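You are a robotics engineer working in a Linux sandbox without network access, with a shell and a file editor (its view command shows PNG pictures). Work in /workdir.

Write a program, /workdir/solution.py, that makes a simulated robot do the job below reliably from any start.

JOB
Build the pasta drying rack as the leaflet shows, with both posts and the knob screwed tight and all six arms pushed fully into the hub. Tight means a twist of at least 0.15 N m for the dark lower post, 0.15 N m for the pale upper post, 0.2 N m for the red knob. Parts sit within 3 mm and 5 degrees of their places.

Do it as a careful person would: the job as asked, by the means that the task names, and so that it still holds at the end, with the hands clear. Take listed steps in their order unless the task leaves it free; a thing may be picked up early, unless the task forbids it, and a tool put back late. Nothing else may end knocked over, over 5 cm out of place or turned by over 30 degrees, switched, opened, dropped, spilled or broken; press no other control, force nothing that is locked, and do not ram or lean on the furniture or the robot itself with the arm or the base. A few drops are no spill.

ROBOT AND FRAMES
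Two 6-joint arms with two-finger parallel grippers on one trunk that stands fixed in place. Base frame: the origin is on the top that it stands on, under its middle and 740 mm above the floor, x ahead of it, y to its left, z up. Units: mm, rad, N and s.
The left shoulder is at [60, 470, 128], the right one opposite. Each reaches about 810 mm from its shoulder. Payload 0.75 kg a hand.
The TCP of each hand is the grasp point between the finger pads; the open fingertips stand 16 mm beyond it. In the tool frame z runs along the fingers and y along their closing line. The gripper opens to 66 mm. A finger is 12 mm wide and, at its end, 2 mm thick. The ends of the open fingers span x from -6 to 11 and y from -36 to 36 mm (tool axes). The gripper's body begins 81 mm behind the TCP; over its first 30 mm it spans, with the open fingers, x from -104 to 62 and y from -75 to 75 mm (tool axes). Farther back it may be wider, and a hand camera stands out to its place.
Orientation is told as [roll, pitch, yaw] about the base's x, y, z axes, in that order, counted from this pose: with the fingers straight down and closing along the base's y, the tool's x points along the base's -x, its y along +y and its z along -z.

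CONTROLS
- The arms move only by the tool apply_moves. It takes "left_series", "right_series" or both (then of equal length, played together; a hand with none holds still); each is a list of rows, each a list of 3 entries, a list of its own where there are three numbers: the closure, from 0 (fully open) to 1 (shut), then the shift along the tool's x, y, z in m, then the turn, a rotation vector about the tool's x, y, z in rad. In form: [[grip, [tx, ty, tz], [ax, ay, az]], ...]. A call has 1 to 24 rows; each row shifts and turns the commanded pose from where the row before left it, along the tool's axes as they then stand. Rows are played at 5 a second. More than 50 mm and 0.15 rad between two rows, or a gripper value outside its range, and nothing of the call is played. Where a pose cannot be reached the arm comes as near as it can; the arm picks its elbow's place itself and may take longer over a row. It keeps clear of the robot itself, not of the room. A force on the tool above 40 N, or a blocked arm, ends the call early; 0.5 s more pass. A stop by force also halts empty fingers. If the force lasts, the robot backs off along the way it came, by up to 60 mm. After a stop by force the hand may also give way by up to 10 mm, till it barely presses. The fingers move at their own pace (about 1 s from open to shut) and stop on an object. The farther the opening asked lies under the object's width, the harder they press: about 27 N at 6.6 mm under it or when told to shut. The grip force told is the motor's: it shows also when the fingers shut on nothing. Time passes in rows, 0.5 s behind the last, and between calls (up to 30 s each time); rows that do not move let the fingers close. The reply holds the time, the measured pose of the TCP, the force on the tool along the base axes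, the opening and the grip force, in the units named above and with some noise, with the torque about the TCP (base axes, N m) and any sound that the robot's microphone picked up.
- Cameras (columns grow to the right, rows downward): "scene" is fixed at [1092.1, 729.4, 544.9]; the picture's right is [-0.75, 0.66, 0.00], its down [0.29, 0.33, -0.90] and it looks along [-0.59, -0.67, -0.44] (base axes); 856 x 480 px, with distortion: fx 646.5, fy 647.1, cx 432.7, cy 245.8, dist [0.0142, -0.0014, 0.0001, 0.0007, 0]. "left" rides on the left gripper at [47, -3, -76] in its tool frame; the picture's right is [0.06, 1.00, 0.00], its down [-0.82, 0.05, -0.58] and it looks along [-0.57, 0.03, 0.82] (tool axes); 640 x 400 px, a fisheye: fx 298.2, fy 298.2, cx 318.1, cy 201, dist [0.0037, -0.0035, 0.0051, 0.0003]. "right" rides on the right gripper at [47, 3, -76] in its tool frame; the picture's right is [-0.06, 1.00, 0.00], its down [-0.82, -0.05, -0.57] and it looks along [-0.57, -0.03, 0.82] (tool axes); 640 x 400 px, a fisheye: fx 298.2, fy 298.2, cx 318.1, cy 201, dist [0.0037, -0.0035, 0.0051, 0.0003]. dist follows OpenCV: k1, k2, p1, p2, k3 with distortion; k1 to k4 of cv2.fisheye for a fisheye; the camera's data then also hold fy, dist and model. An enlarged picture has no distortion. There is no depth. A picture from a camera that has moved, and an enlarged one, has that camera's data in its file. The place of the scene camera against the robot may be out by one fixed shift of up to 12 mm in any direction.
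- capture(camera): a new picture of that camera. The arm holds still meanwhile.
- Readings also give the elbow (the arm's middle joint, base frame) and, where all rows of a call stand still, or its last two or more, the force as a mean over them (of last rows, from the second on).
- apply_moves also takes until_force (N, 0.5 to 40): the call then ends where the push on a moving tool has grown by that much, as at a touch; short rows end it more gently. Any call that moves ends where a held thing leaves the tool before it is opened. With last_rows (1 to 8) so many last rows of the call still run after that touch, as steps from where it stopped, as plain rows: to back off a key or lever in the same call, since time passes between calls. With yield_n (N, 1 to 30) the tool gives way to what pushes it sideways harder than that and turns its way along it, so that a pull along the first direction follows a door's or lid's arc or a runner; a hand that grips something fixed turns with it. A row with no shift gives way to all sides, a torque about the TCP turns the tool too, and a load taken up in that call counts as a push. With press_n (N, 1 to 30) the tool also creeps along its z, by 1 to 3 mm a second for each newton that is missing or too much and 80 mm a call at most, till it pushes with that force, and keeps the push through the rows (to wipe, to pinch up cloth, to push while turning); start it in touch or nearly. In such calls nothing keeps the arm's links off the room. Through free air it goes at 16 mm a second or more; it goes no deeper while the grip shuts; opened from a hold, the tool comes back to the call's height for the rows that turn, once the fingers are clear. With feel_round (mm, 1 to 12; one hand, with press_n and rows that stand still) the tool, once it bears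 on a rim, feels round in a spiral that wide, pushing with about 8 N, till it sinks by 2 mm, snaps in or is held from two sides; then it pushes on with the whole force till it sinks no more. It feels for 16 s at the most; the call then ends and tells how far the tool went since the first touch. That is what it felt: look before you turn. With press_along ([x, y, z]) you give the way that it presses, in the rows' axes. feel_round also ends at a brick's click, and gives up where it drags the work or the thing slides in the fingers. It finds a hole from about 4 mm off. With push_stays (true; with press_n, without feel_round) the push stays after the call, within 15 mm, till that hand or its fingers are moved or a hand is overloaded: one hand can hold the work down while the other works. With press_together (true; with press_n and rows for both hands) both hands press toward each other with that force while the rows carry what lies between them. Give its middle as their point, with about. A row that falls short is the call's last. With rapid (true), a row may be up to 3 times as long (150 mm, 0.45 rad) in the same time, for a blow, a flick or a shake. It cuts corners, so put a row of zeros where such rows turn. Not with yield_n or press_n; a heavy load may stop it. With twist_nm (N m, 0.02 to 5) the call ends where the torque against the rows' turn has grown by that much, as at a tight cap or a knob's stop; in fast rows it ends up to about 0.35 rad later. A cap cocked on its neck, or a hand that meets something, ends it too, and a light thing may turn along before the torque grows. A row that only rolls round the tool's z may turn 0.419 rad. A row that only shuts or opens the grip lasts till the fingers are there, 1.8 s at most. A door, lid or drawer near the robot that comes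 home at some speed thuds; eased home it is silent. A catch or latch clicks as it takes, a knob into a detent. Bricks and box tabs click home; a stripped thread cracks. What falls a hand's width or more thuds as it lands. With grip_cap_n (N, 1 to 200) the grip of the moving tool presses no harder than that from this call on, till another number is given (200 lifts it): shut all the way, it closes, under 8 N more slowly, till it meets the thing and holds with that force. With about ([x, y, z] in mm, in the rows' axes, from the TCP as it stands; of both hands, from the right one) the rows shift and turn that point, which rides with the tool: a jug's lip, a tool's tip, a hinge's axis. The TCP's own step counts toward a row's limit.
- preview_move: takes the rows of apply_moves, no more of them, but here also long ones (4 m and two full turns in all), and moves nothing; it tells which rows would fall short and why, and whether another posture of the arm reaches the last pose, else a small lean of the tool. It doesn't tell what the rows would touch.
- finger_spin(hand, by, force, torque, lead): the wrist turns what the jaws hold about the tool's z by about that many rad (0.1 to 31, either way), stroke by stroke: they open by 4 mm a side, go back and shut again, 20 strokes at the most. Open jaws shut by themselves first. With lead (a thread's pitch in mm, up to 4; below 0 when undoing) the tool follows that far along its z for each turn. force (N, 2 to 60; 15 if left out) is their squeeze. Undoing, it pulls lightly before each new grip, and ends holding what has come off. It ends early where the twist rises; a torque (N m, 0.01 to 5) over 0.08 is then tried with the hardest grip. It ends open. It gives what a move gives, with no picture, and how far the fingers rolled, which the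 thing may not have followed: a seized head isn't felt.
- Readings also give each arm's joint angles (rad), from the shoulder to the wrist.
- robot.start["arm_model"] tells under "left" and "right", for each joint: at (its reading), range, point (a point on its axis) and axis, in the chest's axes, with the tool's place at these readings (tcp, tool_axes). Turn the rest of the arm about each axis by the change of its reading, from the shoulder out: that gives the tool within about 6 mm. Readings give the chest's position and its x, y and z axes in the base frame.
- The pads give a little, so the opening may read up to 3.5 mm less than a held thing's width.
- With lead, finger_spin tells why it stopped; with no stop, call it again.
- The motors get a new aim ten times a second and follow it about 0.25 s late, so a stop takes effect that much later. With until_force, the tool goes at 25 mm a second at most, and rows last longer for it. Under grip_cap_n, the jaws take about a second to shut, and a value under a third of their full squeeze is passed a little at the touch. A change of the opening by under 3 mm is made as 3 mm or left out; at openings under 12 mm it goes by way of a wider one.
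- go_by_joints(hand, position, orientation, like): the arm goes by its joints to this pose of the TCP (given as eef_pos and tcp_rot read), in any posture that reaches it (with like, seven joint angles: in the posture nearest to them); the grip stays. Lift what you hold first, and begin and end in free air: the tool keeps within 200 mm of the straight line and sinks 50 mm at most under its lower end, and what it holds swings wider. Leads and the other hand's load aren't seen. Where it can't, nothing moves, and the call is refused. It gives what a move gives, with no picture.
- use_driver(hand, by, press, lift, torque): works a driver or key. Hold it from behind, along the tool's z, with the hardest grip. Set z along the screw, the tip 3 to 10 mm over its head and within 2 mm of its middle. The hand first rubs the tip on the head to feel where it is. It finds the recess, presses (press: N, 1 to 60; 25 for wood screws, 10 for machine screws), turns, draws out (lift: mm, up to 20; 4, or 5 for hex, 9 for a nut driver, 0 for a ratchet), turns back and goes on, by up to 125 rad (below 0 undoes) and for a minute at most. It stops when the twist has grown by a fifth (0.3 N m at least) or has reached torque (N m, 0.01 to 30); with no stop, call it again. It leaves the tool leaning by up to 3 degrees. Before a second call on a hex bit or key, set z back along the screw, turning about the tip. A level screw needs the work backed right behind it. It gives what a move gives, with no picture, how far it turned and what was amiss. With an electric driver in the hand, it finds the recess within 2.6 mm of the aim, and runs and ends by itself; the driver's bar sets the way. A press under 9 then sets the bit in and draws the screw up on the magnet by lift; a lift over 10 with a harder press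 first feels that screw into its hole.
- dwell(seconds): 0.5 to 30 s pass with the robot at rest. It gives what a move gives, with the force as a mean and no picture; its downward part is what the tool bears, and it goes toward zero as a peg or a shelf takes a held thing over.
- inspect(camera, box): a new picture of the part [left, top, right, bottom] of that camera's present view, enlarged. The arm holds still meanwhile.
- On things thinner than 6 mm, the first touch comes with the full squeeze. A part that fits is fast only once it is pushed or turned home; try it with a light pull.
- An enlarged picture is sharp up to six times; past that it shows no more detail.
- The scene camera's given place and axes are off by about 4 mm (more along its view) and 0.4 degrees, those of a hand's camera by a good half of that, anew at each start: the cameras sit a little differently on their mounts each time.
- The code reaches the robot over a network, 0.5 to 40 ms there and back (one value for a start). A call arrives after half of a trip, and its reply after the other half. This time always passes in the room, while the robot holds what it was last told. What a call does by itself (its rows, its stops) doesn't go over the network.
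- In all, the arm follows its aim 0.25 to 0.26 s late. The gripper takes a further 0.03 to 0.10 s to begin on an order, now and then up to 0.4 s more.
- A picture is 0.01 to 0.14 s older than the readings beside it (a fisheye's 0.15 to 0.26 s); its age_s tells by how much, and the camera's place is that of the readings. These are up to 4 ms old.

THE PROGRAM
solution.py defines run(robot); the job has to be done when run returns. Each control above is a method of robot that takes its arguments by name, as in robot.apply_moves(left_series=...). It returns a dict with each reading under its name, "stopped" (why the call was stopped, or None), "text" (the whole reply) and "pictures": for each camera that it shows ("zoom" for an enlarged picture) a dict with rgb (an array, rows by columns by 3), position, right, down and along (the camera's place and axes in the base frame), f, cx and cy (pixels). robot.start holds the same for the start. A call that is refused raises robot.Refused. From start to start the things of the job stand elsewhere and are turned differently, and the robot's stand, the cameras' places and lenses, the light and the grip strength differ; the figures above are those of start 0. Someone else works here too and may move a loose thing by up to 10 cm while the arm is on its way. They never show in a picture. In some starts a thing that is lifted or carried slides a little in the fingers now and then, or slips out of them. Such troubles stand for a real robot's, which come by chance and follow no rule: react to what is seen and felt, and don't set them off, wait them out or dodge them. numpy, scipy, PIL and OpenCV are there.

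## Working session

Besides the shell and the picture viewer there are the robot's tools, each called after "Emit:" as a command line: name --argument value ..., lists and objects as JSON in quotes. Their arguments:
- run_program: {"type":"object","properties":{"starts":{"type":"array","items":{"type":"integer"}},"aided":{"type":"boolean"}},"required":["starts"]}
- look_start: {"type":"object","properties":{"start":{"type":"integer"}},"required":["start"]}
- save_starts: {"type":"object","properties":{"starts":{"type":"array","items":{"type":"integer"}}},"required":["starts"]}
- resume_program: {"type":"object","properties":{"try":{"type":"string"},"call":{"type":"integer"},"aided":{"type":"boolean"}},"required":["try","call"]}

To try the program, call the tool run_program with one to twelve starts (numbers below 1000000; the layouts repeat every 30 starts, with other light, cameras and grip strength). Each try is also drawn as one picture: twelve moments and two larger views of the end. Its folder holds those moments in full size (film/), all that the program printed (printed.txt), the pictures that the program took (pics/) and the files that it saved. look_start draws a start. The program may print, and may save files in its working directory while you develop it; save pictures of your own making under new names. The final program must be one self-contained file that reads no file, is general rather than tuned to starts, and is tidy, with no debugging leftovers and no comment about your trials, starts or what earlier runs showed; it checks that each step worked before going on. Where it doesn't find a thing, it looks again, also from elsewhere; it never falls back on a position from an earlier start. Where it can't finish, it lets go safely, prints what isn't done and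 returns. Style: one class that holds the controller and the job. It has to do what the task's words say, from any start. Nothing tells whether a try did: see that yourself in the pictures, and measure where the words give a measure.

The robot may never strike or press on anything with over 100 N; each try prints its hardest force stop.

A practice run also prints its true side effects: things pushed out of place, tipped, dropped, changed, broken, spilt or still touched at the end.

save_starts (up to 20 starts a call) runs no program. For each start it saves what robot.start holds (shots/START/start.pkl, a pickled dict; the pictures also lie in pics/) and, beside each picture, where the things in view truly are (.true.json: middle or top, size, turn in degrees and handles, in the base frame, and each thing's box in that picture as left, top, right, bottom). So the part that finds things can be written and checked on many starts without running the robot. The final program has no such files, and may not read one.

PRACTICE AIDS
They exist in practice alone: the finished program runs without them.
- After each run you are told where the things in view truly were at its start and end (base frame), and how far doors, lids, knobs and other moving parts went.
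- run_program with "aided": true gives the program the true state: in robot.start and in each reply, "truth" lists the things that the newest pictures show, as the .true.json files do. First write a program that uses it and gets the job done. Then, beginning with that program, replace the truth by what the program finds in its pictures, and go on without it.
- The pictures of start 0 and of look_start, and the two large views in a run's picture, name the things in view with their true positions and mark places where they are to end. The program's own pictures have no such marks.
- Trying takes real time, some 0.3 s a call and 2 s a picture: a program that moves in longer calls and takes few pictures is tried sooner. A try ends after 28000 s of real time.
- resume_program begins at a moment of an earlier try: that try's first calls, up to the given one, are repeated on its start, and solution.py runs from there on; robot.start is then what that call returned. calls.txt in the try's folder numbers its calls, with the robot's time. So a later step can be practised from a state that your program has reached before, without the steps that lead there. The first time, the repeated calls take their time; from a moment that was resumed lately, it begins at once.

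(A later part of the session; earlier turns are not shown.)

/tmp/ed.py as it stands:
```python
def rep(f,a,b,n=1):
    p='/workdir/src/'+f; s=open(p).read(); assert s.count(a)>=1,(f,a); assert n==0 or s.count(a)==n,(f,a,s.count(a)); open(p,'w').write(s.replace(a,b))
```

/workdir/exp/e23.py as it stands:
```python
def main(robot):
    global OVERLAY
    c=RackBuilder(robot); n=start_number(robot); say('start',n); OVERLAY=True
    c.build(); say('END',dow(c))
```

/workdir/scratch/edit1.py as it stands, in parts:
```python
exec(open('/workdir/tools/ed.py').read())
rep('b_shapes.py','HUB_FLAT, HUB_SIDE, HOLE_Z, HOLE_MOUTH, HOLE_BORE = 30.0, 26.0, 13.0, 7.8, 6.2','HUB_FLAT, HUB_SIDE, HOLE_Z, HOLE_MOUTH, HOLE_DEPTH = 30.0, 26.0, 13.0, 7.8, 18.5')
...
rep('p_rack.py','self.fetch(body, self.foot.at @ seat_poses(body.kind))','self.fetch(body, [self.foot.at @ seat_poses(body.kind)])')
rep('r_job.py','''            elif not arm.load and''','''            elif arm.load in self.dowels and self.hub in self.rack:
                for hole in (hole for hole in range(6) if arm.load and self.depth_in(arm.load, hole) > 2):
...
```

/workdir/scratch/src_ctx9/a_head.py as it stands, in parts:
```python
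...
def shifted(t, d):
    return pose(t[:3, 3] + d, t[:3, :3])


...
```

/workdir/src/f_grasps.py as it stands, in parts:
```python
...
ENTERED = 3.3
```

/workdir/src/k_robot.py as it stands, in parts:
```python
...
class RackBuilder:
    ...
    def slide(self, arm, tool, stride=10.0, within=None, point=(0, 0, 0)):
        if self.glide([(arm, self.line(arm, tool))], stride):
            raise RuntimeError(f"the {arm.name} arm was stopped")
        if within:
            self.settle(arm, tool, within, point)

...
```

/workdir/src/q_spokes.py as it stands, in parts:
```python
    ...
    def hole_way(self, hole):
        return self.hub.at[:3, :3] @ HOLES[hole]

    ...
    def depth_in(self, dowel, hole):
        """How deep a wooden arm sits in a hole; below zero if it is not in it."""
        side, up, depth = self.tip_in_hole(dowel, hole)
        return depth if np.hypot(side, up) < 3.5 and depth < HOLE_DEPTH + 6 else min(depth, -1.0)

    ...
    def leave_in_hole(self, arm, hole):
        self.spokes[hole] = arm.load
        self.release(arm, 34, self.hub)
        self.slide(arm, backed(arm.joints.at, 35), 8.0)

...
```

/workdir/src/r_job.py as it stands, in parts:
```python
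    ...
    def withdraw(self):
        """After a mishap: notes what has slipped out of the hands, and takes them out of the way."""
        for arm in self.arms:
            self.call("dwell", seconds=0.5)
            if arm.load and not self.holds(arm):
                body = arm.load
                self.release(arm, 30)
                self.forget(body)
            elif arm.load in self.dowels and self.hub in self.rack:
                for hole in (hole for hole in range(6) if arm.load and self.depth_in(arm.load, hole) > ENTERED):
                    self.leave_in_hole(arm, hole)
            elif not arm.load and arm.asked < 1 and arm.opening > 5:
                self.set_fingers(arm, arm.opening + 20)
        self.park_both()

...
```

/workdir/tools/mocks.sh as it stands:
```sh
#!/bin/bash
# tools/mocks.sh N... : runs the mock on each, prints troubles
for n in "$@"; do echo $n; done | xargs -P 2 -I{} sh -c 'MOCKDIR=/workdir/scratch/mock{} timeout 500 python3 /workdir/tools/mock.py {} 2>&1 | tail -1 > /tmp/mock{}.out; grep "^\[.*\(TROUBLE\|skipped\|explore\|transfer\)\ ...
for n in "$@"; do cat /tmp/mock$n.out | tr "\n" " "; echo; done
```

```bash
cd /workdir; cat > /tmp/e3.py <<'EOF'
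exec(open('/workdir/tools/ed.py').read())
rep('r_job.py','''                for hole in (hole for hole in range(6) if arm.load and self.depth_in(arm.load, hole) > ENTERED):
                    self.leave_in_hole(arm, hole)
''','''                depth, hole = max((self.depth_in(arm.load, hole), hole) for hole in range(6))
                if depth > ENTERED:
                    self.leave_in_hole(arm, hole)
                elif depth > -1:
                    self.slide(arm, shifted(arm.joints.at, self.hole_way(hole) * 15), 5.0)
''')
EOF
python3 /tmp/e3.py; python3 tools/build.py exp/e23.py && time tools/mocks.sh 1 2 4 5 6 7 8 9 10 11 12 13 14 15 16 17 18 19; grep -h "witness 0" scratch/mock*/log.txt | wc -l;  grep -h "^\[.*held" scratch/mock*/log.txt | awk '{print $3}' | sort | uniq -c
```

```text
1 sim 1363 calls 471 real 23 [77] explore left 2 0.4s;[114] explore left 2 0.5s; 
2 sim 1393 calls 490 real 18 
4 sim 1384 calls 484 real 20 
5 sim 1385 calls 492 real 17 
6 sim 1383 calls 489 real 25 [93] explore left 2 0.7s; 
7 sim 1347 calls 445 real 27 [30] explore left 2 0.2s;[61] explore left 2 0.2s;[79] explore left 2 0.7s;[118] explore left 2 0.3s; 
8 sim 1388 calls 485 real 30 [27] explore right 1 0.1s;[86] explore left 2 0.3s; 
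9 sim 1403 calls 496 real 31 [98] explore left 2 0.5s;[137] explore left 3 0.4s;[174] explore left 2 0.3s; 
10 sim 1394 calls 487 real 29 [27] explore left 2 0.4s;[69] explore left 2 0.1s;[88] explore left 2 0.5s; 
11 sim 1381 calls 487 real 23 
12 sim 1401 calls 489 real 27 [29] explore left 2 0.1s;[71] explore left 2 0.1s;[90] explore left 2 0.2s; 
13 sim 1396 calls 487 real 26 [167] transfer ('left', np.float64(1.1), 135, array([361.24, 212.08,  17.  ]), array([-0.68, -0.73,  0.  ])); 
14 sim 1398 calls 487 real 23 [82] explore left 2 0.4s; 
15 sim 1374 calls 495 real 27 [78] explore right 1 0.1s;[172] explore right 1 0.1s;[222] explore right 1 0.1s; 
16 sim 1375 calls 484 real 28 [89] explore left 2 0.6s;[128] explore left 2 0.1s;[163] explore left 2 0.4s;[210] explore left 2 0.1s; 
17 sim 1374 calls 476 real 27 [29] explore right 1 0.1s; 
18 sim 1390 calls 486 real 34 [91] explore left 2 1.5s;[130] explore left 2 0.7s;[164] explore left 2 0.2s;[213] explore left 2 0.2s; 
19 sim 1368 calls 476 real 26 [83] explore left 2 0.8s; 
2
     18 False
     42 True
real	3m58.654s
user	7m37.127s
sys	0m5.827s
```

```bash
cd /workdir; for n in 16 18 9 7; do grep "explore\|witness\|grasp [dphk]\|held\|stroke\|DONE [dphk]" scratch/mock$n/log.txt | cut -c1-60 | tr "\n" ";" | sed 's/np.float64//g; s/np.int64//g; s/  */ /g'; echo; echo; done
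```

```text
[13] grasp dark ('right', (1.0), (29), np.;[21] witness 1 [ 63.88 196.61 75.24];[29] stroke left 19 16.00;[31] held False [0 0 0] [ 290. -520. 250.];[73] DONE dark 0.30 [] None;[73] grasp pale ('left', (0.9), (12), np.f;[81] witness 1 [-126.86 -219.73 92.35];[89] stroke left 18 40.00;[89] explore left 2 0.6s;[95] held True [0 0 0] [422.41 -42.14 20.98];[128] explore left 2 0.1s;[130] DONE pale 0.60 [] None;[130] grasp hub ('right', (1.7), (30), np.;[138] witness 1 [ 21.61 205.6 75.24];[147] DONE hub 0.60 [] None;[147] grasp knob ('left', (1.1), (34), np.;[155] witness 1 [-207.5 -230.45 112.87];[163] stroke left 18 56.00;[163] explore left 2 0.4s;[169] held True [0 0 0] [422.41 -42.14 20.98];[210] explore left 2 0.1s;[212] DONE knob 0.90 [] None;

[13] grasp dark ('right', (0.9), (29), np.;[21] witness 1 [-167.33 121.57 173.55];[29] stroke left 46 0.00;[31] held False [0 0 0] [ 290. -520. 250.];[76] DONE dark 0.30 [] None;[76] grasp pale ('left', (0.9), (24), np.f;[84] witness 1 [ 63.88 -196.61 75.24];[91] stroke left 18 24.00;[91] explore left 2 1.5s;[97] held True [0 0 0] [401.88 -41.86 20.98];[130] explore left 2 0.7s;[132] DONE pale 0.60 [] None;[132] grasp hub ('right', (1.4), (30), np.;[140] witness 1 [-167.25 121.51 75.24];[148] DONE hub 0.60 [] None;[148] grasp knob ('left', (1.0), (34), np.;[156] witness 1 [ 26.52 -252.33 92.35];[164] stroke left 17 40.00;[164] explore left 2 0.2s;[170] held True [0 0 0] [401.88 -41.86 20.98];[213] explore left 2 0.2s;[215] DONE knob 0.90 [] None;

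[13] grasp dark ('right', (1.0), (29), np.;[21] witness 1 [-167.33 121.57 173.55];[29] stroke left 22 16.00;[31] held False [0 0 0] [ 290. -520. 250.];[82] DONE dark 0.30 [] None;[82] grasp pale ('left', (1.2), (24), np.f;[90] witness 1 [ 103.37 -179.04 75.24];[98] stroke left 18 32.00;[98] explore left 2 0.5s;[104] held True [0 0 0] [401.88 -61.86 20.98];[137] explore left 3 0.4s;[139] DONE pale 0.60 [] None;[139] grasp hub ('right', (1.3), (30), np.;[150] witness 1 [-188.86 84.09 75.24];[158] DONE hub 0.60 [] None;[158] grasp knob ('left', (1.1), (34), np.;[166] witness 1 [ 63.88 -196.61 75.24];[174] stroke left 17 48.00;[174] explore left 2 0.3s;[180] held True [0 0 0] [401.88 -61.86 20.98];[225] DONE knob 0.90 [] None;

[14] grasp dark ('right', (2.0), (29), np.;[22] witness 1 [-126.86 219.73 92.35];[30] stroke left 18 16.00;[30] explore left 2 0.2s;[32] held False [0 0 0] [ 290. -520. 250.];[61] explore left 2 0.2s;[63] DONE dark 0.30 [] None;[63] grasp pale ('left', (1.0), (12), np.f;[71] witness 1 [ 21.61 -205.6 75.24];[79] stroke left 18 40.00;[79] explore left 2 0.7s;[85] held True [0 0 0] [361.15 -75.68 20.98];[118] explore left 2 0.3s;[120] DONE pale 0.60 [] None;[120] grasp hub ('right', (1.5), (30), np.;[129] witness 1 [-169.77 188.55 92.35];[138] DONE hub 0.60 [] None;[138] grasp knob ('left', (1.2), (34), np.;[146] witness 1 [ 21.61 -205.6 75.24];[154] stroke left 16 48.00;[160] held True [0 0 0] [361.15 -75.68 20.98];[209] DONE knob 0.90 [] None;
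```

View /workdir/start0/pics/000_scene.png

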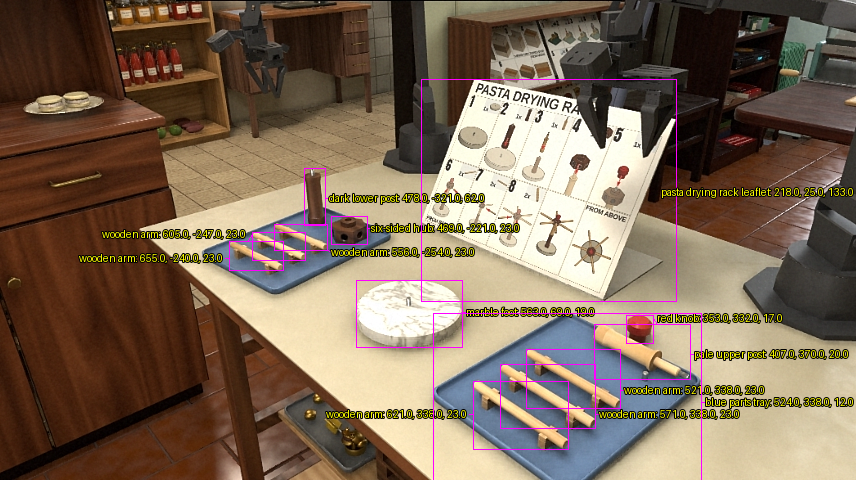

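Emit:
run_program --starts '[3,19,11,10,5,8,9,14,17,1,2,13]' --aided true

```text
start 3: the program ran to its end; ended at 2556 s after 1402 calls; force stops 2, the hardest at 40 N; side effects: none; picture: runs/027_start3/film.png
truly, at the start (base frame, mm): marble foot middle [577.0, 75.0, 19.0], turned 117.0 degrees; six-sided hub middle [434.0, -224.0, 23.0], turned 83.0 degrees; wooden arm middle [519.0, 400.0, 23.0], turned 91.0 degrees; wooden arm middle [509.0, -278.0, 23.0], turned 83.0 degrees; wooden arm middle [569.0, 401.0, 23.0], turned 91.0 degrees; wooden arm middle [559.0, -284.0, 23.0], turned 83.0 degrees; wooden arm middle [619.0, 403.0, 23.0], turned 91.0 degrees; wooden arm middle [608.0, -290.0, 23.0], turned 83.0 degrees; dark lower post middle [417.0, -323.0, 62.0], turned 83.0 degrees; pale upper post middle [479.0, 451.0, 20.0], turned -124.0 degrees; red knob middle [367.0, 381.0, 17.0], turned -76.0 degrees; pasta drying rack leaflet middle [218.0, 62.0, 133.0], turned 82.0 degrees; blue parts tray middle [522.0, 400.0, 12.0], turned 91.0 degrees; blue parts tray middle [513.0, -278.0, 12.0], turned 83.0 degrees
truly, at the end (base frame, mm): marble foot middle [375.0, -54.0, 19.0], turned 75.0 degrees; six-sided hub middle [375.0, -54.0, 232.0], turned -16.0 degrees; wooden arm middle [454.0, -75.0, 227.0], turned -15.0 degrees; wooden arm middle [296.0, -31.0, 227.0], turned -16.0 degrees; wooden arm middle [433.0, 4.0, 227.0], turned 45.0 degrees; wooden arm middle [316.0, -111.0, 227.0], turned 44.0 degrees; wooden arm middle [356.0, 25.0, 227.0], turned 103.0 degrees; wooden arm middle [395.0, -133.0, 227.0], turned 104.0 degrees; dark lower post middle [375.0, -54.0, 81.0], turned 129.0 degrees; pale upper post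 middle [375.0, -54.0, 193.0], turned 20.0 degrees; red knob middle [375.0, -54.0, 267.0], turned -172.0 degrees; blue parts tray middle [522.0, 400.0, 12.0], turned 91.0 degrees; blue parts tray middle [513.0, -278.0, 12.0], turned 83.0 degrees
The drying rack is built.

start 19: the program ran to its end; ended at 2374 s after 1263 calls; force stops 3, the hardest at 40 N; side effects: none; picture: runs/027_start19/film.png
truly, at the start (base frame, mm): marble foot middle [559.0, 47.0, 19.0], turned -99.0 degrees; six-sided hub middle [469.0, -219.0, 23.0], turned 92.0 degrees; wooden arm middle [530.0, 339.0, 23.0], turned 81.0 degrees; wooden arm middle [551.0, -261.0, 23.0], turned 92.0 degrees; wooden arm middle [579.0, 331.0, 23.0], turned 81.0 degrees; wooden arm middle [601.0, -260.0, 23.0], turned 92.0 degrees; wooden arm middle [628.0, 323.0, 23.0], turned 81.0 degrees; wooden arm middle [651.0, -258.0, 23.0], turned 92.0 degrees; dark lower post middle [467.0, -319.0, 62.0], turned 92.0 degrees; pale upper post middle [419.0, 377.0, 20.0], turned -1.0 degrees; red knob middle [487.0, 333.0, 22.0], turned -94.0 degrees; blue parts tray middle [534.0, 338.0, 12.0], turned 81.0 degrees; pasta drying rack leaflet middle [218.0, -32.0, 133.0], turned 83.0 degrees
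truly, at the end (base frame, mm): marble foot middle [376.0, -39.0, 19.0], turned -11.0 degrees; six-sided hub middle [376.0, -40.0, 232.0], turned -16.0 degrees; wooden arm middle [455.0, -62.0, 226.0], turned -16.0 degrees; wooden arm middle [297.0, -17.0, 227.0], turned -16.0 degrees; wooden arm middle [435.0, 18.0, 227.0], turned 45.0 degrees; wooden arm middle [317.0, -97.0, 228.0], turned 44.0 degrees; wooden arm middle [293.0, 18.0, 23.0], turned 89.0 degrees; wooden arm middle [652.0, -259.0, 23.0], turned 92.0 degrees; dark lower post middle [376.0, -39.0, 81.0], turned -23.0 degrees; pale upper post middle [376.0, -39.0, 193.0], turned -104.0 degrees; red knob middle [376.0, -39.0, 267.0], turned 99.0 degrees; blue parts tray middle [535.0, 338.0, 12.0], turned 81.0 degrees; blue parts tray middle [556.0, -261.0, 12.0], turned 92.0 degrees
Stopped, as the wooden arm is not to be found. Not fitted: arms 5 and 6.

start 11: the program ran to its end; ended at 624 s after 329 calls; force stops 0; side effects: none; picture: runs/027_start11/film.png
truly, at the start (base frame, mm): marble foot middle [567.0, 44.0, 19.0], turned -77.0 degrees; six-sided hub middle [427.0, -269.0, 23.0], turned 93.0 degrees; wooden arm middle [516.0, 305.0, 23.0], turned 90.0 degrees; wooden arm middle [511.0, -310.0, 23.0], turned 93.0 degrees; wooden arm middle [566.0, 305.0, 23.0], turned 90.0 degrees; wooden arm middle [561.0, -307.0, 23.0], turned 93.0 degrees; wooden arm middle [616.0, 305.0, 23.0], turned 90.0 degrees; wooden arm middle [610.0, -305.0, 23.0], turned 93.0 degrees; dark lower post middle [427.0, -369.0, 62.0], turned 93.0 degrees; pale upper post middle [354.0, 275.0, 15.0], turned -93.0 degrees; red knob middle [679.0, 380.0, 17.0], turned -15.0 degrees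; blue parts tray middle [514.0, -310.0, 12.0], turned 93.0 degrees
truly, at the end (base frame, mm): marble foot middle [446.0, 34.0, 19.0], turned -137.0 degrees; six-sided hub middle [427.0, -269.0, 23.0], turned 93.0 degrees; wooden arm middle [516.0, 305.0, 23.0], turned 90.0 degrees; wooden arm middle [510.0, -310.0, 23.0], turned 93.0 degrees; wooden arm middle [566.0, 305.0, 23.0], turned 90.0 degrees; wooden arm middle [560.0, -308.0, 23.0], turned 93.0 degrees; wooden arm middle [616.0, 305.0, 23.0], turned 90.0 degrees; wooden arm middle [610.0, -305.0, 23.0], turned 93.0 degrees; dark lower post middle [446.0, 34.0, 81.0], turned -21.0 degrees; pale upper post middle [354.0, 275.0, 15.0], turned -93.0 degrees; red knob middle [679.0, 380.0, 17.0], turned -15.0 degrees; blue parts tray middle [514.0, -310.0, 12.0], turned 93.0 degrees; blue parts tray middle [520.0, 305.0, 12.0], turned 90.0 degrees
Stopped, as the foot is not to be found. Not fitted: the dark post, the pale post, the hub, the knob, arms 1 and 2, arms 3 and 4, arms 5 and 6.

start 10: the program ran to its end; ended at 1968 s after 1091 calls; force stops 3, the hardest at 40 N; side effects: none; picture: runs/027_start10/film.png
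truly, at the start (base frame, mm): marble foot middle [478.0, 89.0, 19.0], turned -43.0 degrees; six-sided hub middle [432.0, -223.0, 23.0], turned 71.0 degrees; wooden arm middle [528.0, 350.0, 23.0], turned 90.0 degrees; wooden arm middle [494.0, -293.0, 23.0], turned 71.0 degrees; wooden arm middle [578.0, 350.0, 23.0], turned 90.0 degrees; wooden arm middle [541.0, -309.0, 23.0], turned 71.0 degrees; wooden arm middle [628.0, 351.0, 23.0], turned 90.0 degrees; wooden arm middle [588.0, -326.0, 23.0], turned 71.0 degrees; dark lower post middle [394.0, -316.0, 62.0], turned 71.0 degrees; pale upper post middle [478.0, 322.0, 20.0], turned 121.0 degrees; red knob middle [358.0, 407.0, 17.0], turned 55.0 degrees; blue parts tray middle [532.0, 350.0, 12.0], turned 90.0 degrees; blue parts tray middle [498.0, -294.0, 12.0], turned 71.0 degrees
truly, at the end (base frame, mm): marble foot middle [423.0, 16.0, 19.0], turned 117.0 degrees; six-sided hub middle [423.0, 15.0, 232.0], turned 45.0 degrees; wooden arm middle [503.0, -5.0, 227.0], turned -15.0 degrees; wooden arm middle [344.0, 36.0, 227.0], turned -15.0 degrees; wooden arm middle [481.0, 73.0, 227.0], turned 45.0 degrees; wooden arm middle [365.0, -43.0, 228.0], turned 45.0 degrees; wooden arm middle [402.0, 94.0, 228.0], turned 105.0 degrees; wooden arm middle [444.0, -64.0, 228.0], turned 104.0 degrees; dark lower post middle [423.0, 16.0, 81.0], turned 50.0 degrees; pale upper post middle [423.0, 16.0, 193.0], turned -38.0 degrees; red knob middle [423.0, 16.0, 267.0], turned 140.0 degrees; blue parts tray middle [534.0, 351.0, 12.0], turned 90.0 degrees; blue parts tray middle [500.0, -294.0, 12.0], turned 71.0 degrees
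The drying rack is built.

start 5: the program ran to its end; ended at 2444 s after 1361 calls; force stops 0; side effects: none; picture: runs/027_start5/film.png
truly, at the start (base frame, mm): marble foot middle [557.0, 98.0, 19.0], turned -72.0 degrees; six-sided hub middle [422.0, -227.0, 23.0], turned 98.0 degrees; wooden arm middle [492.0, 369.0, 23.0], turned 89.0 degrees; wooden arm middle [509.0, -259.0, 23.0], turned 98.0 degrees; wooden arm middle [542.0, 368.0, 23.0], turned 89.0 degrees; wooden arm middle [558.0, -252.0, 23.0], turned 98.0 degrees; wooden arm middle [592.0, 367.0, 23.0], turned 89.0 degrees; wooden arm middle [608.0, -245.0, 23.0], turned 98.0 degrees; dark lower post middle [432.0, -326.0, 62.0], turned 98.0 degrees; pale upper post middle [680.0, 333.0, 15.0], turned 76.0 degrees; red knob middle [386.0, 348.0, 22.0], turned -131.0 degrees; pasta drying rack leaflet middle [214.0, 163.0, 133.0], turned 95.0 degrees; blue parts tray middle [496.0, 369.0, 12.0], turned 89.0 degrees; blue parts tray middle [513.0, -259.0, 12.0], turned 98.0 degrees
truly, at the end (base frame, mm): marble foot middle [412.0, 69.0, 19.0], turned 98.0 degrees; six-sided hub middle [413.0, 69.0, 232.0], turned -78.0 degrees; wooden arm middle [491.0, 45.0, 226.0], turned -18.0 degrees; wooden arm middle [334.0, 94.0, 227.0], turned -18.0 degrees; wooden arm middle [473.0, 124.0, 226.0], turned 42.0 degrees; wooden arm middle [352.0, 15.0, 226.0], turned 41.0 degrees; wooden arm middle [395.0, 149.0, 227.0], turned 103.0 degrees; wooden arm middle [429.0, -11.0, 229.0], turned 102.0 degrees; dark lower post middle [412.0, 69.0, 81.0], turned 16.0 degrees; pale upper post middle [412.0, 69.0, 193.0], turned -71.0 degrees; red knob middle [412.0, 69.0,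 267.0], turned 176.0 degrees; blue parts tray middle [497.0, 369.0, 12.0], turned 89.0 degrees; pasta drying rack leaflet middle [213.0, 163.0, 133.0], turned 95.0 degrees; blue parts tray middle [513.0, -259.0, 12.0], turned 98.0 degrees
The drying rack is built.

start 8: the program ran to its end; ended at 2538 s after 1354 calls; force stops 0; side effects: secapastas arm on the floor; picture: runs/027_start8/film.png
truly, at the start (base frame, mm): marble foot middle [462.0, 71.0, 19.0], turned -40.0 degrees; six-sided hub middle [431.0, -204.0, 23.0], turned 70.0 degrees; wooden arm middle [500.0, 340.0, 23.0], turned 95.0 degrees; wooden arm middle [492.0, -274.0, 23.0], turned 70.0 degrees; wooden arm middle [550.0, 345.0, 23.0], turned 95.0 degrees; wooden arm middle [539.0, -291.0, 23.0], turned 70.0 degrees; wooden arm middle [600.0, 350.0, 23.0], turned 95.0 degrees; wooden arm middle [587.0, -308.0, 23.0], turned 70.0 degrees; dark lower post middle [393.0, -297.0, 62.0], turned 70.0 degrees; pale upper post middle [427.0, 411.0, 20.0], turned -94.0 degrees; red knob middle [420.0, 317.0, 22.0], turned 107.0 degrees; blue parts tray middle [504.0, 341.0, 12.0], turned 95.0 degrees; blue parts tray middle [496.0, -275.0, 12.0], turned 70.0 degrees
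truly, at the end (base frame, mm): marble foot middle [386.0, 13.0, 19.0], turned 103.0 degrees; six-sided hub middle [386.0, 12.0, 232.0], turned 106.0 degrees; wooden arm middle [465.0, -6.0, 226.0], turned -13.0 degrees; wooden arm middle [306.0, 32.0, 227.0], turned -14.0 degrees; wooden arm middle [442.0, 72.0, 227.0], turned 46.0 degrees; wooden arm middle [360.0, 102.0, 228.0], turned 106.0 degrees; wooden arm middle [329.0, -47.0, 228.0], turned 46.0 degrees; dark lower post middle [386.0, 13.0, 81.0], turned -57.0 degrees; pale upper post middle [386.0, 13.0, 193.0], turned -27.0 degrees; red knob middle [386.0, 13.0, 267.0], turned 54.0 degrees; blue parts tray middle [504.0, 341.0, 12.0], turned 95.0 degrees; blue parts tray middle [497.0, -276.0, 12.0], turned 71.0 degrees
Stopped, as the wooden arm is not to be found. Not fitted: arms 5 and 6.

start 9: the program ran to its end; ended at 2184 s after 1186 calls; force stops 0; side effects: none; picture: runs/027_start9/film.png
truly, at the start (base frame, mm): marble foot middle [520.0, -17.0, 19.0], turned 44.0 degrees; six-sided hub middle [452.0, -305.0, 23.0], turned 95.0 degrees; wooden arm middle [535.0, 279.0, 23.0], turned 97.0 degrees; wooden arm middle [537.0, -343.0, 23.0], turned 95.0 degrees; wooden arm middle [585.0, 285.0, 23.0], turned 97.0 degrees; wooden arm middle [587.0, -338.0, 23.0], turned 95.0 degrees; wooden arm middle [634.0, 292.0, 23.0], turned 97.0 degrees; wooden arm middle [636.0, -333.0, 23.0], turned 95.0 degrees; dark lower post middle [456.0, -405.0, 62.0], turned 95.0 degrees; pale upper post middle [340.0, 171.0, 15.0], turned 75.0 degrees; red knob middle [429.0, 334.0, 22.0], turned -111.0 degrees; blue parts tray middle [541.0, -342.0, 12.0], turned 95.0 degrees
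truly, at the end (base frame, mm): marble foot middle [428.0, 39.0, 19.0], turned -155.0 degrees; six-sided hub middle [428.0, 38.0, 232.0], turned 106.0 degrees; wooden arm middle [508.0, 20.0, 226.0], turned -13.0 degrees; wooden arm middle [348.0, 57.0, 227.0], turned -14.0 degrees; wooden arm middle [484.0, 98.0, 227.0], turned 47.0 degrees; wooden arm middle [371.0, -21.0, 227.0], turned 46.0 degrees; wooden arm middle [405.0, 117.0, 227.0], turned 106.0 degrees; wooden arm middle [451.0, -40.0, 227.0], turned 106.0 degrees; dark lower post middle [428.0, 39.0, 81.0], turned 10.0 degrees; pale upper post middle [428.0, 39.0, 193.0], turned -37.0 degrees; red knob middle [428.0, 39.0, 267.0], turned -16.0 degrees; blue parts tray middle [541.0, -343.0, 12.0], turned 95.0 degrees; blue parts tray middle [540.0, 280.0, 12.0], turned 97.0 degrees
The drying rack is built.

start 14: the program ran to its end; ended at 2235 s after 1223 calls; force stops 1, the hardest at 40 N; side effects: none; picture: runs/027_start14/film.png
truly, at the start (base frame, mm): marble foot middle [568.0, 54.0, 19.0], turned 89.0 degrees; six-sided hub middle [475.0, -216.0, 23.0], turned 92.0 degrees; wooden arm middle [562.0, 310.0, 23.0], turned 96.0 degrees; wooden arm middle [558.0, -258.0, 23.0], turned 92.0 degrees; wooden arm middle [611.0, 315.0, 23.0], turned 96.0 degrees; wooden arm middle [608.0, -256.0, 23.0], turned 92.0 degrees; wooden arm middle [661.0, 320.0, 23.0], turned 96.0 degrees; wooden arm middle [658.0, -254.0, 23.0], turned 92.0 degrees; dark lower post middle [474.0, -316.0, 62.0], turned 92.0 degrees; pale upper post middle [353.0, 449.0, 15.0], turned 85.0 degrees; red knob middle [353.0, 339.0, 17.0], turned -132.0 degrees; blue parts tray middle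 [566.0, 310.0, 12.0], turned 96.0 degrees; pasta drying rack leaflet middle [228.0, -23.0, 133.0], turned 79.0 degrees
truly, at the end (base frame, mm): marble foot middle [412.0, -14.0, 19.0], turned -100.0 degrees; six-sided hub middle [413.0, -13.0, 232.0], turned 43.0 degrees; wooden arm middle [491.0, -37.0, 227.0], turned -17.0 degrees; wooden arm middle [335.0, 11.0, 227.0], turned -18.0 degrees; wooden arm middle [472.0, 43.0, 226.0], turned 43.0 degrees; wooden arm middle [394.0, 67.0, 228.0], turned 103.0 degrees; wooden arm middle [431.0, -93.0, 228.0], turned 103.0 degrees; dark lower post middle [412.0, -14.0, 81.0], turned -11.0 degrees; pale upper post middle [412.0, -14.0, 193.0], turned -169.0 degrees; red knob middle [412.0, -14.0, 267.0], turned 178.0 degrees; blue parts tray middle [566.0, 311.0, 12.0], turned 96.0 degrees
truly, parts that move: brown carton back bottom flap turns from 90 (shut) to 0 (open) degrees: 0 at the start, 0 to 0 on the way, 0 at the end; brown carton right bottom flap turns from 90 (shut) to 0 (open) degrees: -0 at the start, -0 to -0 on the way, -0 at the end; brown carton front bottom flap turns from 90 (shut) to 0 (open) degrees: 0 at the start, 0 to 0 on the way, 0 at the end; brown carton left bottom flap turns from 90 (shut) to 0 (open) degrees: 0 at the start, 0 to 0 on the way, 0 at the end
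The drying rack is built.

start 17: the program ran to its end; ended at 2307 s after 1258 calls; force stops 1, the hardest at 40 N; side effects: none; picture: runs/027_start17/film.png
truly, at the start (base frame, mm): marble foot middle [555.0, 107.0, 19.0], turned 16.0 degrees; six-sided hub middle [490.0, -200.0, 23.0], turned 90.0 degrees; wooden arm middle [535.0, 346.0, 23.0], turned 85.0 degrees; wooden arm middle [571.0, -245.0, 23.0], turned 90.0 degrees; wooden arm middle [585.0, 342.0, 23.0], turned 85.0 degrees; wooden arm middle [621.0, -245.0, 23.0], turned 90.0 degrees; wooden arm middle [635.0, 337.0, 23.0], turned 85.0 degrees; wooden arm middle [671.0, -245.0, 23.0], turned 90.0 degrees; dark lower post middle [485.0, -300.0, 62.0], turned 90.0 degrees; pale upper post middle [347.0, 371.0, 15.0], turned 80.0 degrees; red knob middle [488.0, 346.0, 22.0], turned 79.0 degrees
truly, at the end (base frame, mm): marble foot middle [415.0, -32.0, 19.0], turned 111.0 degrees; six-sided hub middle [415.0, -32.0, 232.0], turned -77.0 degrees; wooden arm middle [494.0, -56.0, 227.0], turned -17.0 degrees; wooden arm middle [337.0, -9.0, 227.0], turned -17.0 degrees; wooden arm middle [475.0, 24.0, 227.0], turned 44.0 degrees; wooden arm middle [356.0, -88.0, 228.0], turned 43.0 degrees; wooden arm middle [397.0, 47.0, 227.0], turned 103.0 degrees; wooden arm middle [433.0, -112.0, 227.0], turned 103.0 degrees; dark lower post middle [415.0, -32.0, 81.0], turned 153.0 degrees; pale upper post middle [415.0, -32.0, 193.0], turned -26.0 degrees; red knob middle [415.0, -32.0, 267.0], turned 113.0 degrees; blue parts tray middle [539.0, 346.0, 12.0], turned 85.0 degrees
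The drying rack is built.

start 1: the program ran to its end; ended at 2131 s after 1167 calls; force stops 2, the hardest at 40 N; side effects: none; picture: runs/027_start1/film.png
truly, at the start (base frame, mm): marble foot middle [526.0, 14.0, 19.0], turned -2.0 degrees; six-sided hub middle [459.0, -306.0, 23.0], turned 88.0 degrees; wooden arm middle [516.0, 255.0, 23.0], turned 90.0 degrees; wooden arm middle [539.0, -353.0, 23.0], turned 88.0 degrees; wooden arm middle [566.0, 255.0, 23.0], turned 90.0 degrees; wooden arm middle [589.0, -355.0, 23.0], turned 88.0 degrees; wooden arm middle [616.0, 255.0, 23.0], turned 90.0 degrees; wooden arm middle [639.0, -356.0, 23.0], turned 88.0 degrees; dark lower post middle [451.0, -405.0, 62.0], turned 88.0 degrees; pale upper post middle [461.0, 330.0, 19.0], turned 100.0 degrees; red knob middle [361.0, 340.0, 17.0], turned 3.0 degrees; pasta drying rack leaflet middle [218.0, 9.0, 133.0], turned 84.0 degrees; blue parts tray middle [520.0, 255.0, 12.0], turned 90.0 degrees; blue parts tray middle [543.0, -353.0, 12.0], turned 88.0 degrees
truly, at the end (base frame, mm): marble foot middle [428.0, -21.0, 19.0], turned -121.0 degrees; six-sided hub middle [428.0, -22.0, 232.0], turned 42.0 degrees; wooden arm middle [505.0, -47.0, 226.0], turned -18.0 degrees; wooden arm middle [350.0, 4.0, 227.0], turned -18.0 degrees; wooden arm middle [489.0, 33.0, 226.0], turned 42.0 degrees; wooden arm middle [366.0, -76.0, 226.0], turned 41.0 degrees; wooden arm middle [410.0, 58.0, 228.0], turned 102.0 degrees; wooden arm middle [444.0, -102.0, 229.0], turned 102.0 degrees; dark lower post middle [428.0, -21.0, 81.0], turned -49.0 degrees; pale upper post middle [428.0, -21.0, 193.0], turned -59.0 degrees; red knob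 middle [428.0, -21.0, 267.0], turned -23.0 degrees; blue parts tray middle [546.0, -353.0, 12.0], turned 88.0 degrees; blue parts tray middle [520.0, 255.0, 12.0], turned 90.0 degrees
The drying rack is built.

start 2: the program ran to its end; ended at 1949 s after 1065 calls; force stops 0; side effects: none; picture: runs/027_start2/film.png
truly, at the start (base frame, mm): marble foot middle [539.0, 67.0, 19.0], turned -55.0 degrees; six-sided hub middle [434.0, -219.0, 23.0], turned 75.0 degrees; wooden arm middle [506.0, 387.0, 23.0], turned 88.0 degrees; wooden arm middle [501.0, -283.0, 23.0], turned 75.0 degrees; wooden arm middle [556.0, 385.0, 23.0], turned 88.0 degrees; wooden arm middle [550.0, -296.0, 23.0], turned 75.0 degrees; wooden arm middle [606.0, 384.0, 23.0], turned 88.0 degrees; wooden arm middle [598.0, -309.0, 23.0], turned 75.0 degrees; dark lower post middle [404.0, -315.0, 62.0], turned 75.0 degrees; pale upper post middle [677.0, 430.0, 15.0], turned 74.0 degrees; red knob middle [676.0, 314.0, 17.0], turned -86.0 degrees; blue parts tray middle [510.0, 387.0, 12.0], turned 88.0 degrees; pasta drying rack leaflet middle [190.0, 112.0, 133.0], turned 89.0 degrees; blue parts tray middle [505.0, -284.0, 12.0], turned 75.0 degrees
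truly, at the end (base frame, mm): marble foot middle [414.0, 44.0, 19.0], turned 176.0 degrees; six-sided hub middle [414.0, 44.0, 232.0], turned 101.0 degrees; wooden arm middle [491.0, 19.0, 227.0], turned -18.0 degrees; wooden arm middle [336.0, 70.0, 227.0], turned -19.0 degrees; wooden arm middle [474.0, 99.0, 228.0], turned 42.0 degrees; wooden arm middle [398.0, 124.0, 228.0], turned 101.0 degrees; wooden arm middle [430.0, -36.0, 228.0], turned 101.0 degrees; dark lower post middle [414.0, 44.0, 81.0], turned 47.0 degrees; pale upper post middle [414.0, 44.0, 193.0], turned -62.0 degrees; red knob middle [414.0, 44.0, 267.0], turned 117.0 degrees; blue parts tray middle [511.0, 387.0, 12.0], turned 88.0 degrees; blue parts tray middle [506.0, -286.0, 12.0], turned 76.0 degrees; pasta drying rack leaflet middle [190.0, 112.0, 133.0], turned 89.0 degrees
truly, parts that move: brown carton back bottom flap turns from 90 (shut) to 0 (open) degrees: 0 at the start, 0 to 0 on the way, 0 at the end; brown carton right bottom flap turns from 90 (shut) to 0 (open) degrees: -0 at the start, -0 to -0 on the way, -0 at the end; brown carton front bottom flap turns from 90 (shut) to 0 (open) degrees: 0 at the start, 0 to 0 on the way, 0 at the end; brown carton left bottom flap turns from 90 (shut) to 0 (open) degrees: 0 at the start, 0 to 0 on the way, 0 at the end
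The drying rack is built.

start 13: the program ran to its end; ended at 1660 s after 827 calls; force stops 0; side effects: none; picture: runs/027_start13/film.png
truly, at the start (base frame, mm): marble foot middle [483.0, 112.0, 19.0], turned 170.0 degrees; six-sided hub middle [458.0, -209.0, 23.0], turned 97.0 degrees; wooden arm middle [512.0, 359.0, 23.0], turned 91.0 degrees; wooden arm middle [544.0, -244.0, 23.0], turned 97.0 degrees; wooden arm middle [562.0, 360.0, 23.0], turned 91.0 degrees; wooden arm middle [594.0, -239.0, 23.0], turned 97.0 degrees; wooden arm middle [612.0, 360.0, 23.0], turned 91.0 degrees; wooden arm middle [644.0, -233.0, 23.0], turned 97.0 degrees; dark lower post middle [465.0, -309.0, 62.0], turned 97.0 degrees; pale upper post middle [433.0, 446.0, 74.0], turned 72.0 degrees; red knob middle [300.0, 396.0, 17.0], turned 81.0 degrees; pasta drying rack leaflet middle [174.0, 121.0, 133.0], turned 89.0 degrees; blue parts tray middle [516.0, 359.0, 12.0], turned 91.0 degrees; blue parts tray middle [548.0, -244.0, 12.0], turned 97.0 degrees
truly, at the end (base frame, mm): marble foot middle [440.0, 86.0, 19.0], turned 48.0 degrees; six-sided hub middle [439.0, 86.0, 232.0], turned 37.0 degrees; wooden arm middle [431.0, 167.0, 229.0], turned 95.0 degrees; wooden arm middle [452.0, 5.0, 229.0], turned 99.0 degrees; wooden arm middle [562.0, 360.0, 23.0], turned 91.0 degrees; wooden arm middle [594.0, -239.0, 23.0], turned 97.0 degrees; wooden arm middle [612.0, 360.0, 23.0], turned 91.0 degrees; wooden arm middle [644.0, -233.0, 23.0], turned 97.0 degrees; dark lower post middle [440.0, 86.0, 81.0], turned -68.0 degrees; pale upper post middle [440.0, 86.0, 193.0], turned 98.0 degrees; red knob middle [440.0, 86.0, 267.0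], turned 13.0 degrees; blue parts tray middle [516.0, 359.0, 12.0], turned 91.0 degrees; pasta drying rack leaflet middle [174.0, 121.0, 133.0], turned 89.0 degrees
truly, parts that move: brown carton back bottom flap turns from 90 (shut) to 0 (open) degrees: 0 at the start, 0 to 0 on the way, 0 at the end; brown carton right bottom flap turns from 90 (shut) to 0 (open) degrees: -0 at the start, -0 to -0 on the way, -0 at the end; brown carton front bottom flap turns from 90 (shut) to 0 (open) degrees: 0 at the start, 0 to 0 on the way, 0 at the end; brown carton left bottom flap turns from 90 (shut) to 0 (open) degrees: 0 at the start, 0 to 0 on the way, 0 at the end
Stopped, as the right arm cannot reach its goal. Not fitted: arms 1 and 2, arms 3 and 4, arms 5 and 6.
```

```bash
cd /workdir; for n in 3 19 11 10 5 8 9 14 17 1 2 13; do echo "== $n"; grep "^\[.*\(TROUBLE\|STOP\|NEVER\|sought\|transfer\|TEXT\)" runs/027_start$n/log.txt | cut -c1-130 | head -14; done
```

```text
== 3
[172]   STOP stopped in row 16 (right hand): the held thing left the tool; the commanded pose is now the measured one
[172] TROUBLE add_to_rack the fingers have lost the part that they were turning Traceback (most recent call last):
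[222] sought pale True [443.97 409.77  22.76]
[393] sought knob False [352.63 381.42  13.32]
[418] sought knob False [359.16 377.27  20.25]
[445] sought knob True [361.59 381.72  17.59]
[453] sought knob True [354.49 378.27  13.29]
[461] sought knob False [351.31 376.85  18.14]
[605]   STOP stopped in row 15 (right hand): the held thing left the tool; the commanded pose is now the measured one
[605] TROUBLE add_to_rack the fingers have lost the part that they were turning Traceback (most recent call last):
[638]   STOP stopped in row 7 (right hand): the held thing left the tool; the commanded pose is now the measured one
[638] TROUBLE add_to_rack the fingers have lost the part that they were turning Traceback (most recent call last):
[648] sought foot True [369.94 -55.92  18.52]
[827]   STOP stopped in row 4 (left hand): the force on the tool passed its limit at 40 N (the readings are from after the stop); 
== 19
[506]   STOP stopped in row 9 (right hand): the held thing left the tool; the commanded pose is now the measured one
[506] TROUBLE add_to_rack the fingers have lost the part that they were turning Traceback (most recent call last):
[668]   STOP stopped in row 5 (left hand): the force on the tool passed its limit at 40 N (the readings are from after the stop); 
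[693]   STOP stopped in row 3 (left hand): the force on the tool passed its limit at 40 N (the readings are from after the stop); 
[743] TROUBLE straighten a wooden arm does not stand straight Traceback (most recent call last):
[922]   STOP stopped in row 4 (left hand): the force on the tool passed its limit at 40 N (the readings are from after the stop); 
[1033]   TEXT ['heard: thud']
[1039] TROUBLE fit_pair a wooden arm did not stay in its hole Traceback (most recent call last):
[1052] sought arm False [ 610.28 -313.54    8.53]
[1055] sought arm True [ 559.72 -278.7    24.41]
[1055] transfer None
[1058] sought arm False [ 619.72 -276.17   20.24]
[1081] TROUBLE fit_pair the wooden arm is not to be found Traceback (most recent call last):
[1094] sought arm True [ 566.71 -259.     34.15]
== 11
[182]   STOP stopped in row 11 (left hand): the held thing left the tool; the commanded pose is now the measured one
[182] TROUBLE add_to_rack the fingers have lost the part that they were turning Traceback (most recent call last):
[190] sought foot False [452.85 130.47  18.51]
[213] TROUBLE add_to_rack the foot is not to be found Traceback (most recent call last):
[218] sought foot False [535.53  52.27  18.49]
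[241] TROUBLE add_to_rack the foot is not to be found 
[246] sought foot False [535.74  53.55  18.5 ]
[269] TROUBLE add_to_rack the foot is not to be found 
[274] sought foot False [533.74  59.87  18.5 ]
[297] TROUBLE add_to_rack the foot is not to be found 
[302] sought foot False [533.72  59.88  18.51]
[325] TROUBLE add_to_rack the foot is not to be found 
== 10
[659]   STOP stopped in row 5 (left hand): the force on the tool passed its limit at 40 N (the readings are from after the stop); 
[846]   STOP stopped in row 5 (left hand): the force on the tool passed its limit at 40 N (the readings are from after the stop); 
[1044]   STOP stopped in row 4 (left hand): the force on the tool passed its limit at 40 N (the readings are from after the stop);
== 5
[46] TROUBLE place_foot the right arm cannot reach its goal Traceback (most recent call last):
[66]   STOP stopped in row 7 (right hand): the held thing left the tool; the commanded pose is now the measured one
[88] TROUBLE place_foot the right arm cannot reach its goal Traceback (most recent call last):
[109]   STOP stopped in row 10 (right hand): the held thing left the tool; the commanded pose is now the measured one
[137]   STOP stopped in row 9 (right hand): the held thing left the tool; the commanded pose is now the measured one
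[160]   STOP stopped in row 12 (right hand): the held thing left the tool; the commanded pose is now the measured one
[171] sought foot True [474.05  67.39  18.54]
[531] sought hub True [ 446.8  -272.29   23.  ]
[746]   TEXT ['heard: thud']
[752] TROUBLE fit_pair a wooden arm did not stay in its hole Traceback (most recent call last):
[765] sought arm True [330.88 170.15   8.13]
== 8
[848]   TEXT ['heard: thud']
[849]   TEXT ['heard: thud']
[854] TROUBLE fit_pair a wooden arm did not stay in its hole Traceback (most recent call last):
[871] sought arm False [ 504.26 -230.39   10.77]
[874] sought arm False [496.45 293.94  10.27]
[926] TROUBLE fit_pair the right arm cannot reach its goal  line 2339, in fit_pair
[1062] sought arm False [ 545.65 -243.64    7.37]
[1108] sought arm False [ 514.21 -228.95    1.62]
[1112] sought arm False [ 547.16 -244.98    8.84]
[1135] TROUBLE fit_pair the wooden arm is not to be found Traceback (most recent call last):
[1152] sought arm False [528.39 354.19   7.52]
[1155] sought arm False [527.68 348.53  11.02]
[1178] TROUBLE fit_pair the wooden arm is not to be found Traceback (most recent call last):
[1195] sought arm False [527.11 349.71  10.19]
== 9
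[48]   STOP stopped in row 7 (left hand): the held thing left the tool; the commanded pose is now the measured one
[70]   STOP stopped in row 9 (left hand): the held thing left the tool; the commanded pose is now the measured one
[95]   STOP stopped in row 8 (left hand): the held thing left the tool; the commanded pose is now the measured one
[114]   STOP stopped in row 8 (left hand): the held thing left the tool; the commanded pose is now the measured one
[138]   STOP stopped in row 12 (left hand): the held thing left the tool; the commanded pose is now the measured one
== 14
[219] sought pale True [360.28 521.96  13.3 ]
[318]   STOP stopped in row 24 (right hand): the held thing left the tool; the commanded pose is now the measured one
[318] TROUBLE add_to_rack the fingers have lost the part that they were turning Traceback (most recent call last):
[878]   STOP stopped in row 4 (left hand): the force on the tool passed its limit at 40 N (the readings are from after the stop); 
[932] TROUBLE straighten a wooden arm does not stand straight Traceback (most recent call last):
[1070]   TEXT ['heard: thud']
[1076] TROUBLE fit_pair a wooden arm did not stay in its hole Traceback (most recent call last):
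[1093] sought arm True [ 368.15 -138.12   11.44]
== 17
[83] TROUBLE add_to_rack the lower post is not seen over its stud Traceback (most recent call last):
[92] sought foot True [489.63 -33.43  18.51]
[561]   STOP stopped in row 9 (right hand): the held thing left the tool; the commanded pose is now the measured one
[561] TROUBLE add_to_rack the fingers have lost the part that they were turning Traceback (most recent call last):
[1008] TROUBLE straighten a wooden arm does not stand straight Traceback (most recent call last):
[1213]   STOP stopped in row 5 (left hand): the force on the tool passed its limit at 40 N (the readings are from after the stop);
== 1
[44]   STOP stopped in row 10 (left hand): the held thing left the tool; the commanded pose is now the measured one
[55] sought foot True [501.73  24.61  18.76]
[884]   STOP stopped in row 3 (left hand): the force on the tool passed its limit at 40 N (the readings are from after the stop); 
[1107]   STOP stopped in row 3 (left hand): the force on the tool passed its limit at 40 N (the readings are from after the stop);
== 2
[1025] TROUBLE straighten a wooden arm does not stand straight Traceback (most recent call last):
== 13
[45]   STOP stopped in row 14 (left hand): the held thing left the tool; the commanded pose is now the measured one
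[55] sought foot True [456.56  90.57  18.23]
[268] TROUBLE add_to_rack the left arm cannot reach its goal ne 2037, in screw_tight
[357] sought hub True [ 465.11 -208.5    22.79]
[380] TROUBLE add_to_rack the hub cannot be brought to its place as it is held Traceback (most recent call last):
[438] transfer ('left', np.float64(1.1), 135, array([361.24, 212.08,  17.  ]), array([-0.68, -0.73,  0.  ]))
[465] sought knob False [350. 200.  17.]
[524] TROUBLE add_to_rack the left arm cannot reach its goal ne 2037, in screw_tight
[768] TROUBLE straighten the right arm cannot reach its goal Traceback (most recent call last):
[780] TROUBLE straighten the right arm cannot reach its goal Traceback (most recent call last):
[790] TROUBLE straighten the right arm cannot reach its goal 
[803] TROUBLE straighten the right arm cannot reach its goal 
[812] TROUBLE straighten the right arm cannot reach its goal 
[822] TROUBLE straighten the right arm cannot reach its goal 
```

```bash
cd /workdir; for p in "19 1039" "5 752" "8 854" "14 1076"; do set -- $p; echo "== $1"; awk -v e=$2 -F'[][]' '$2>=e-42 && $2<=e' runs/027_start$1/log.txt | grep "try \|CAUGHT\|TEXT" | cut -c1-130; done; echo; grep -h CAUGHT runs/027_start*/log.txt | awk '{print $3}' | sort -n | uniq -c
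```

```text
== 19
[1025] try left 2 5.50 wiggle 0 roll 0 [-0.48  0.45  5.28] [380.05 -41.35 214.74]
[1028] try left 2 13.50 wiggle 0.00 roll 0 [0.13 0.51 6.99] [380.79 -45.89 215.58]
[1031] try left 2 1.49 wiggle 0.00 roll 0 [-0.11  0.16  7.37] [380.24 -40.74 214.79]
[1031] CAUGHT 0 left 2 az 104 6.99 rho 8
[1033]   TEXT ['heard: thud']
== 5
[738] try left 2 5.50 wiggle 0 roll 0 [-0.17  0.61  5.75] [400.31  73.1  214.17]
[741] try left 2 13.50 wiggle 0.00 roll 0 [-0.31  0.56  6.33] [401.37  69.88 214.61]
[744] try left 2 0.83 wiggle 0.00 roll 0 [-0.25  0.31  4.84] [400.39  73.12 214.14]
[744] CAUGHT 0 left 2 az 97 6.33 rho -1
[746]   TEXT ['heard: thud']
== 8
[837] try right 3 5.50 wiggle 0 roll 0 [0.5  0.5  3.22] [378.48  14.28 214.45]
[840] try right 3 5.50 wiggle 0.90 roll 0 [0.03 0.04 6.05] [378.62  14.15 214.5 ]
[843] try right 3 13.50 wiggle 0.00 roll 0 [0.06 0.03 6.35] [378.93  15.79 214.77]
[846] try right 3 0.85 wiggle 0.00 roll 0 [0.04 0.01 5.58] [378.97  13.44 214.61]
[846] CAUGHT 0 right 3 az -77 6.35 rho 1
[848]   TEXT ['heard: thud']
[849]   TEXT ['heard: thud']
== 14
[1059] try right 5 5.50 wiggle 0 roll 0 [-0.3  -3.09  0.08] [410.68 -10.76 215.36]
[1062] try right 5 5.50 wiggle 0.90 roll 0 [-0.13  0.55  5.82] [410.62 -11.19 215.33]
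[1065] try right 5 13.50 wiggle 0.00 roll 0 [-0.2   0.52  6.51] [410.69  -9.53 215.6 ]
[1068] try right 5 1.01 wiggle 0.00 roll 0 [-0.17 -0.52  6.33] [411.25 -11.8  215.25]
[1068] CAUGHT 0 right 5 az -76 6.51 rho -22
[1070]   TEXT ['heard: thud']

     62 0
      1 1
```

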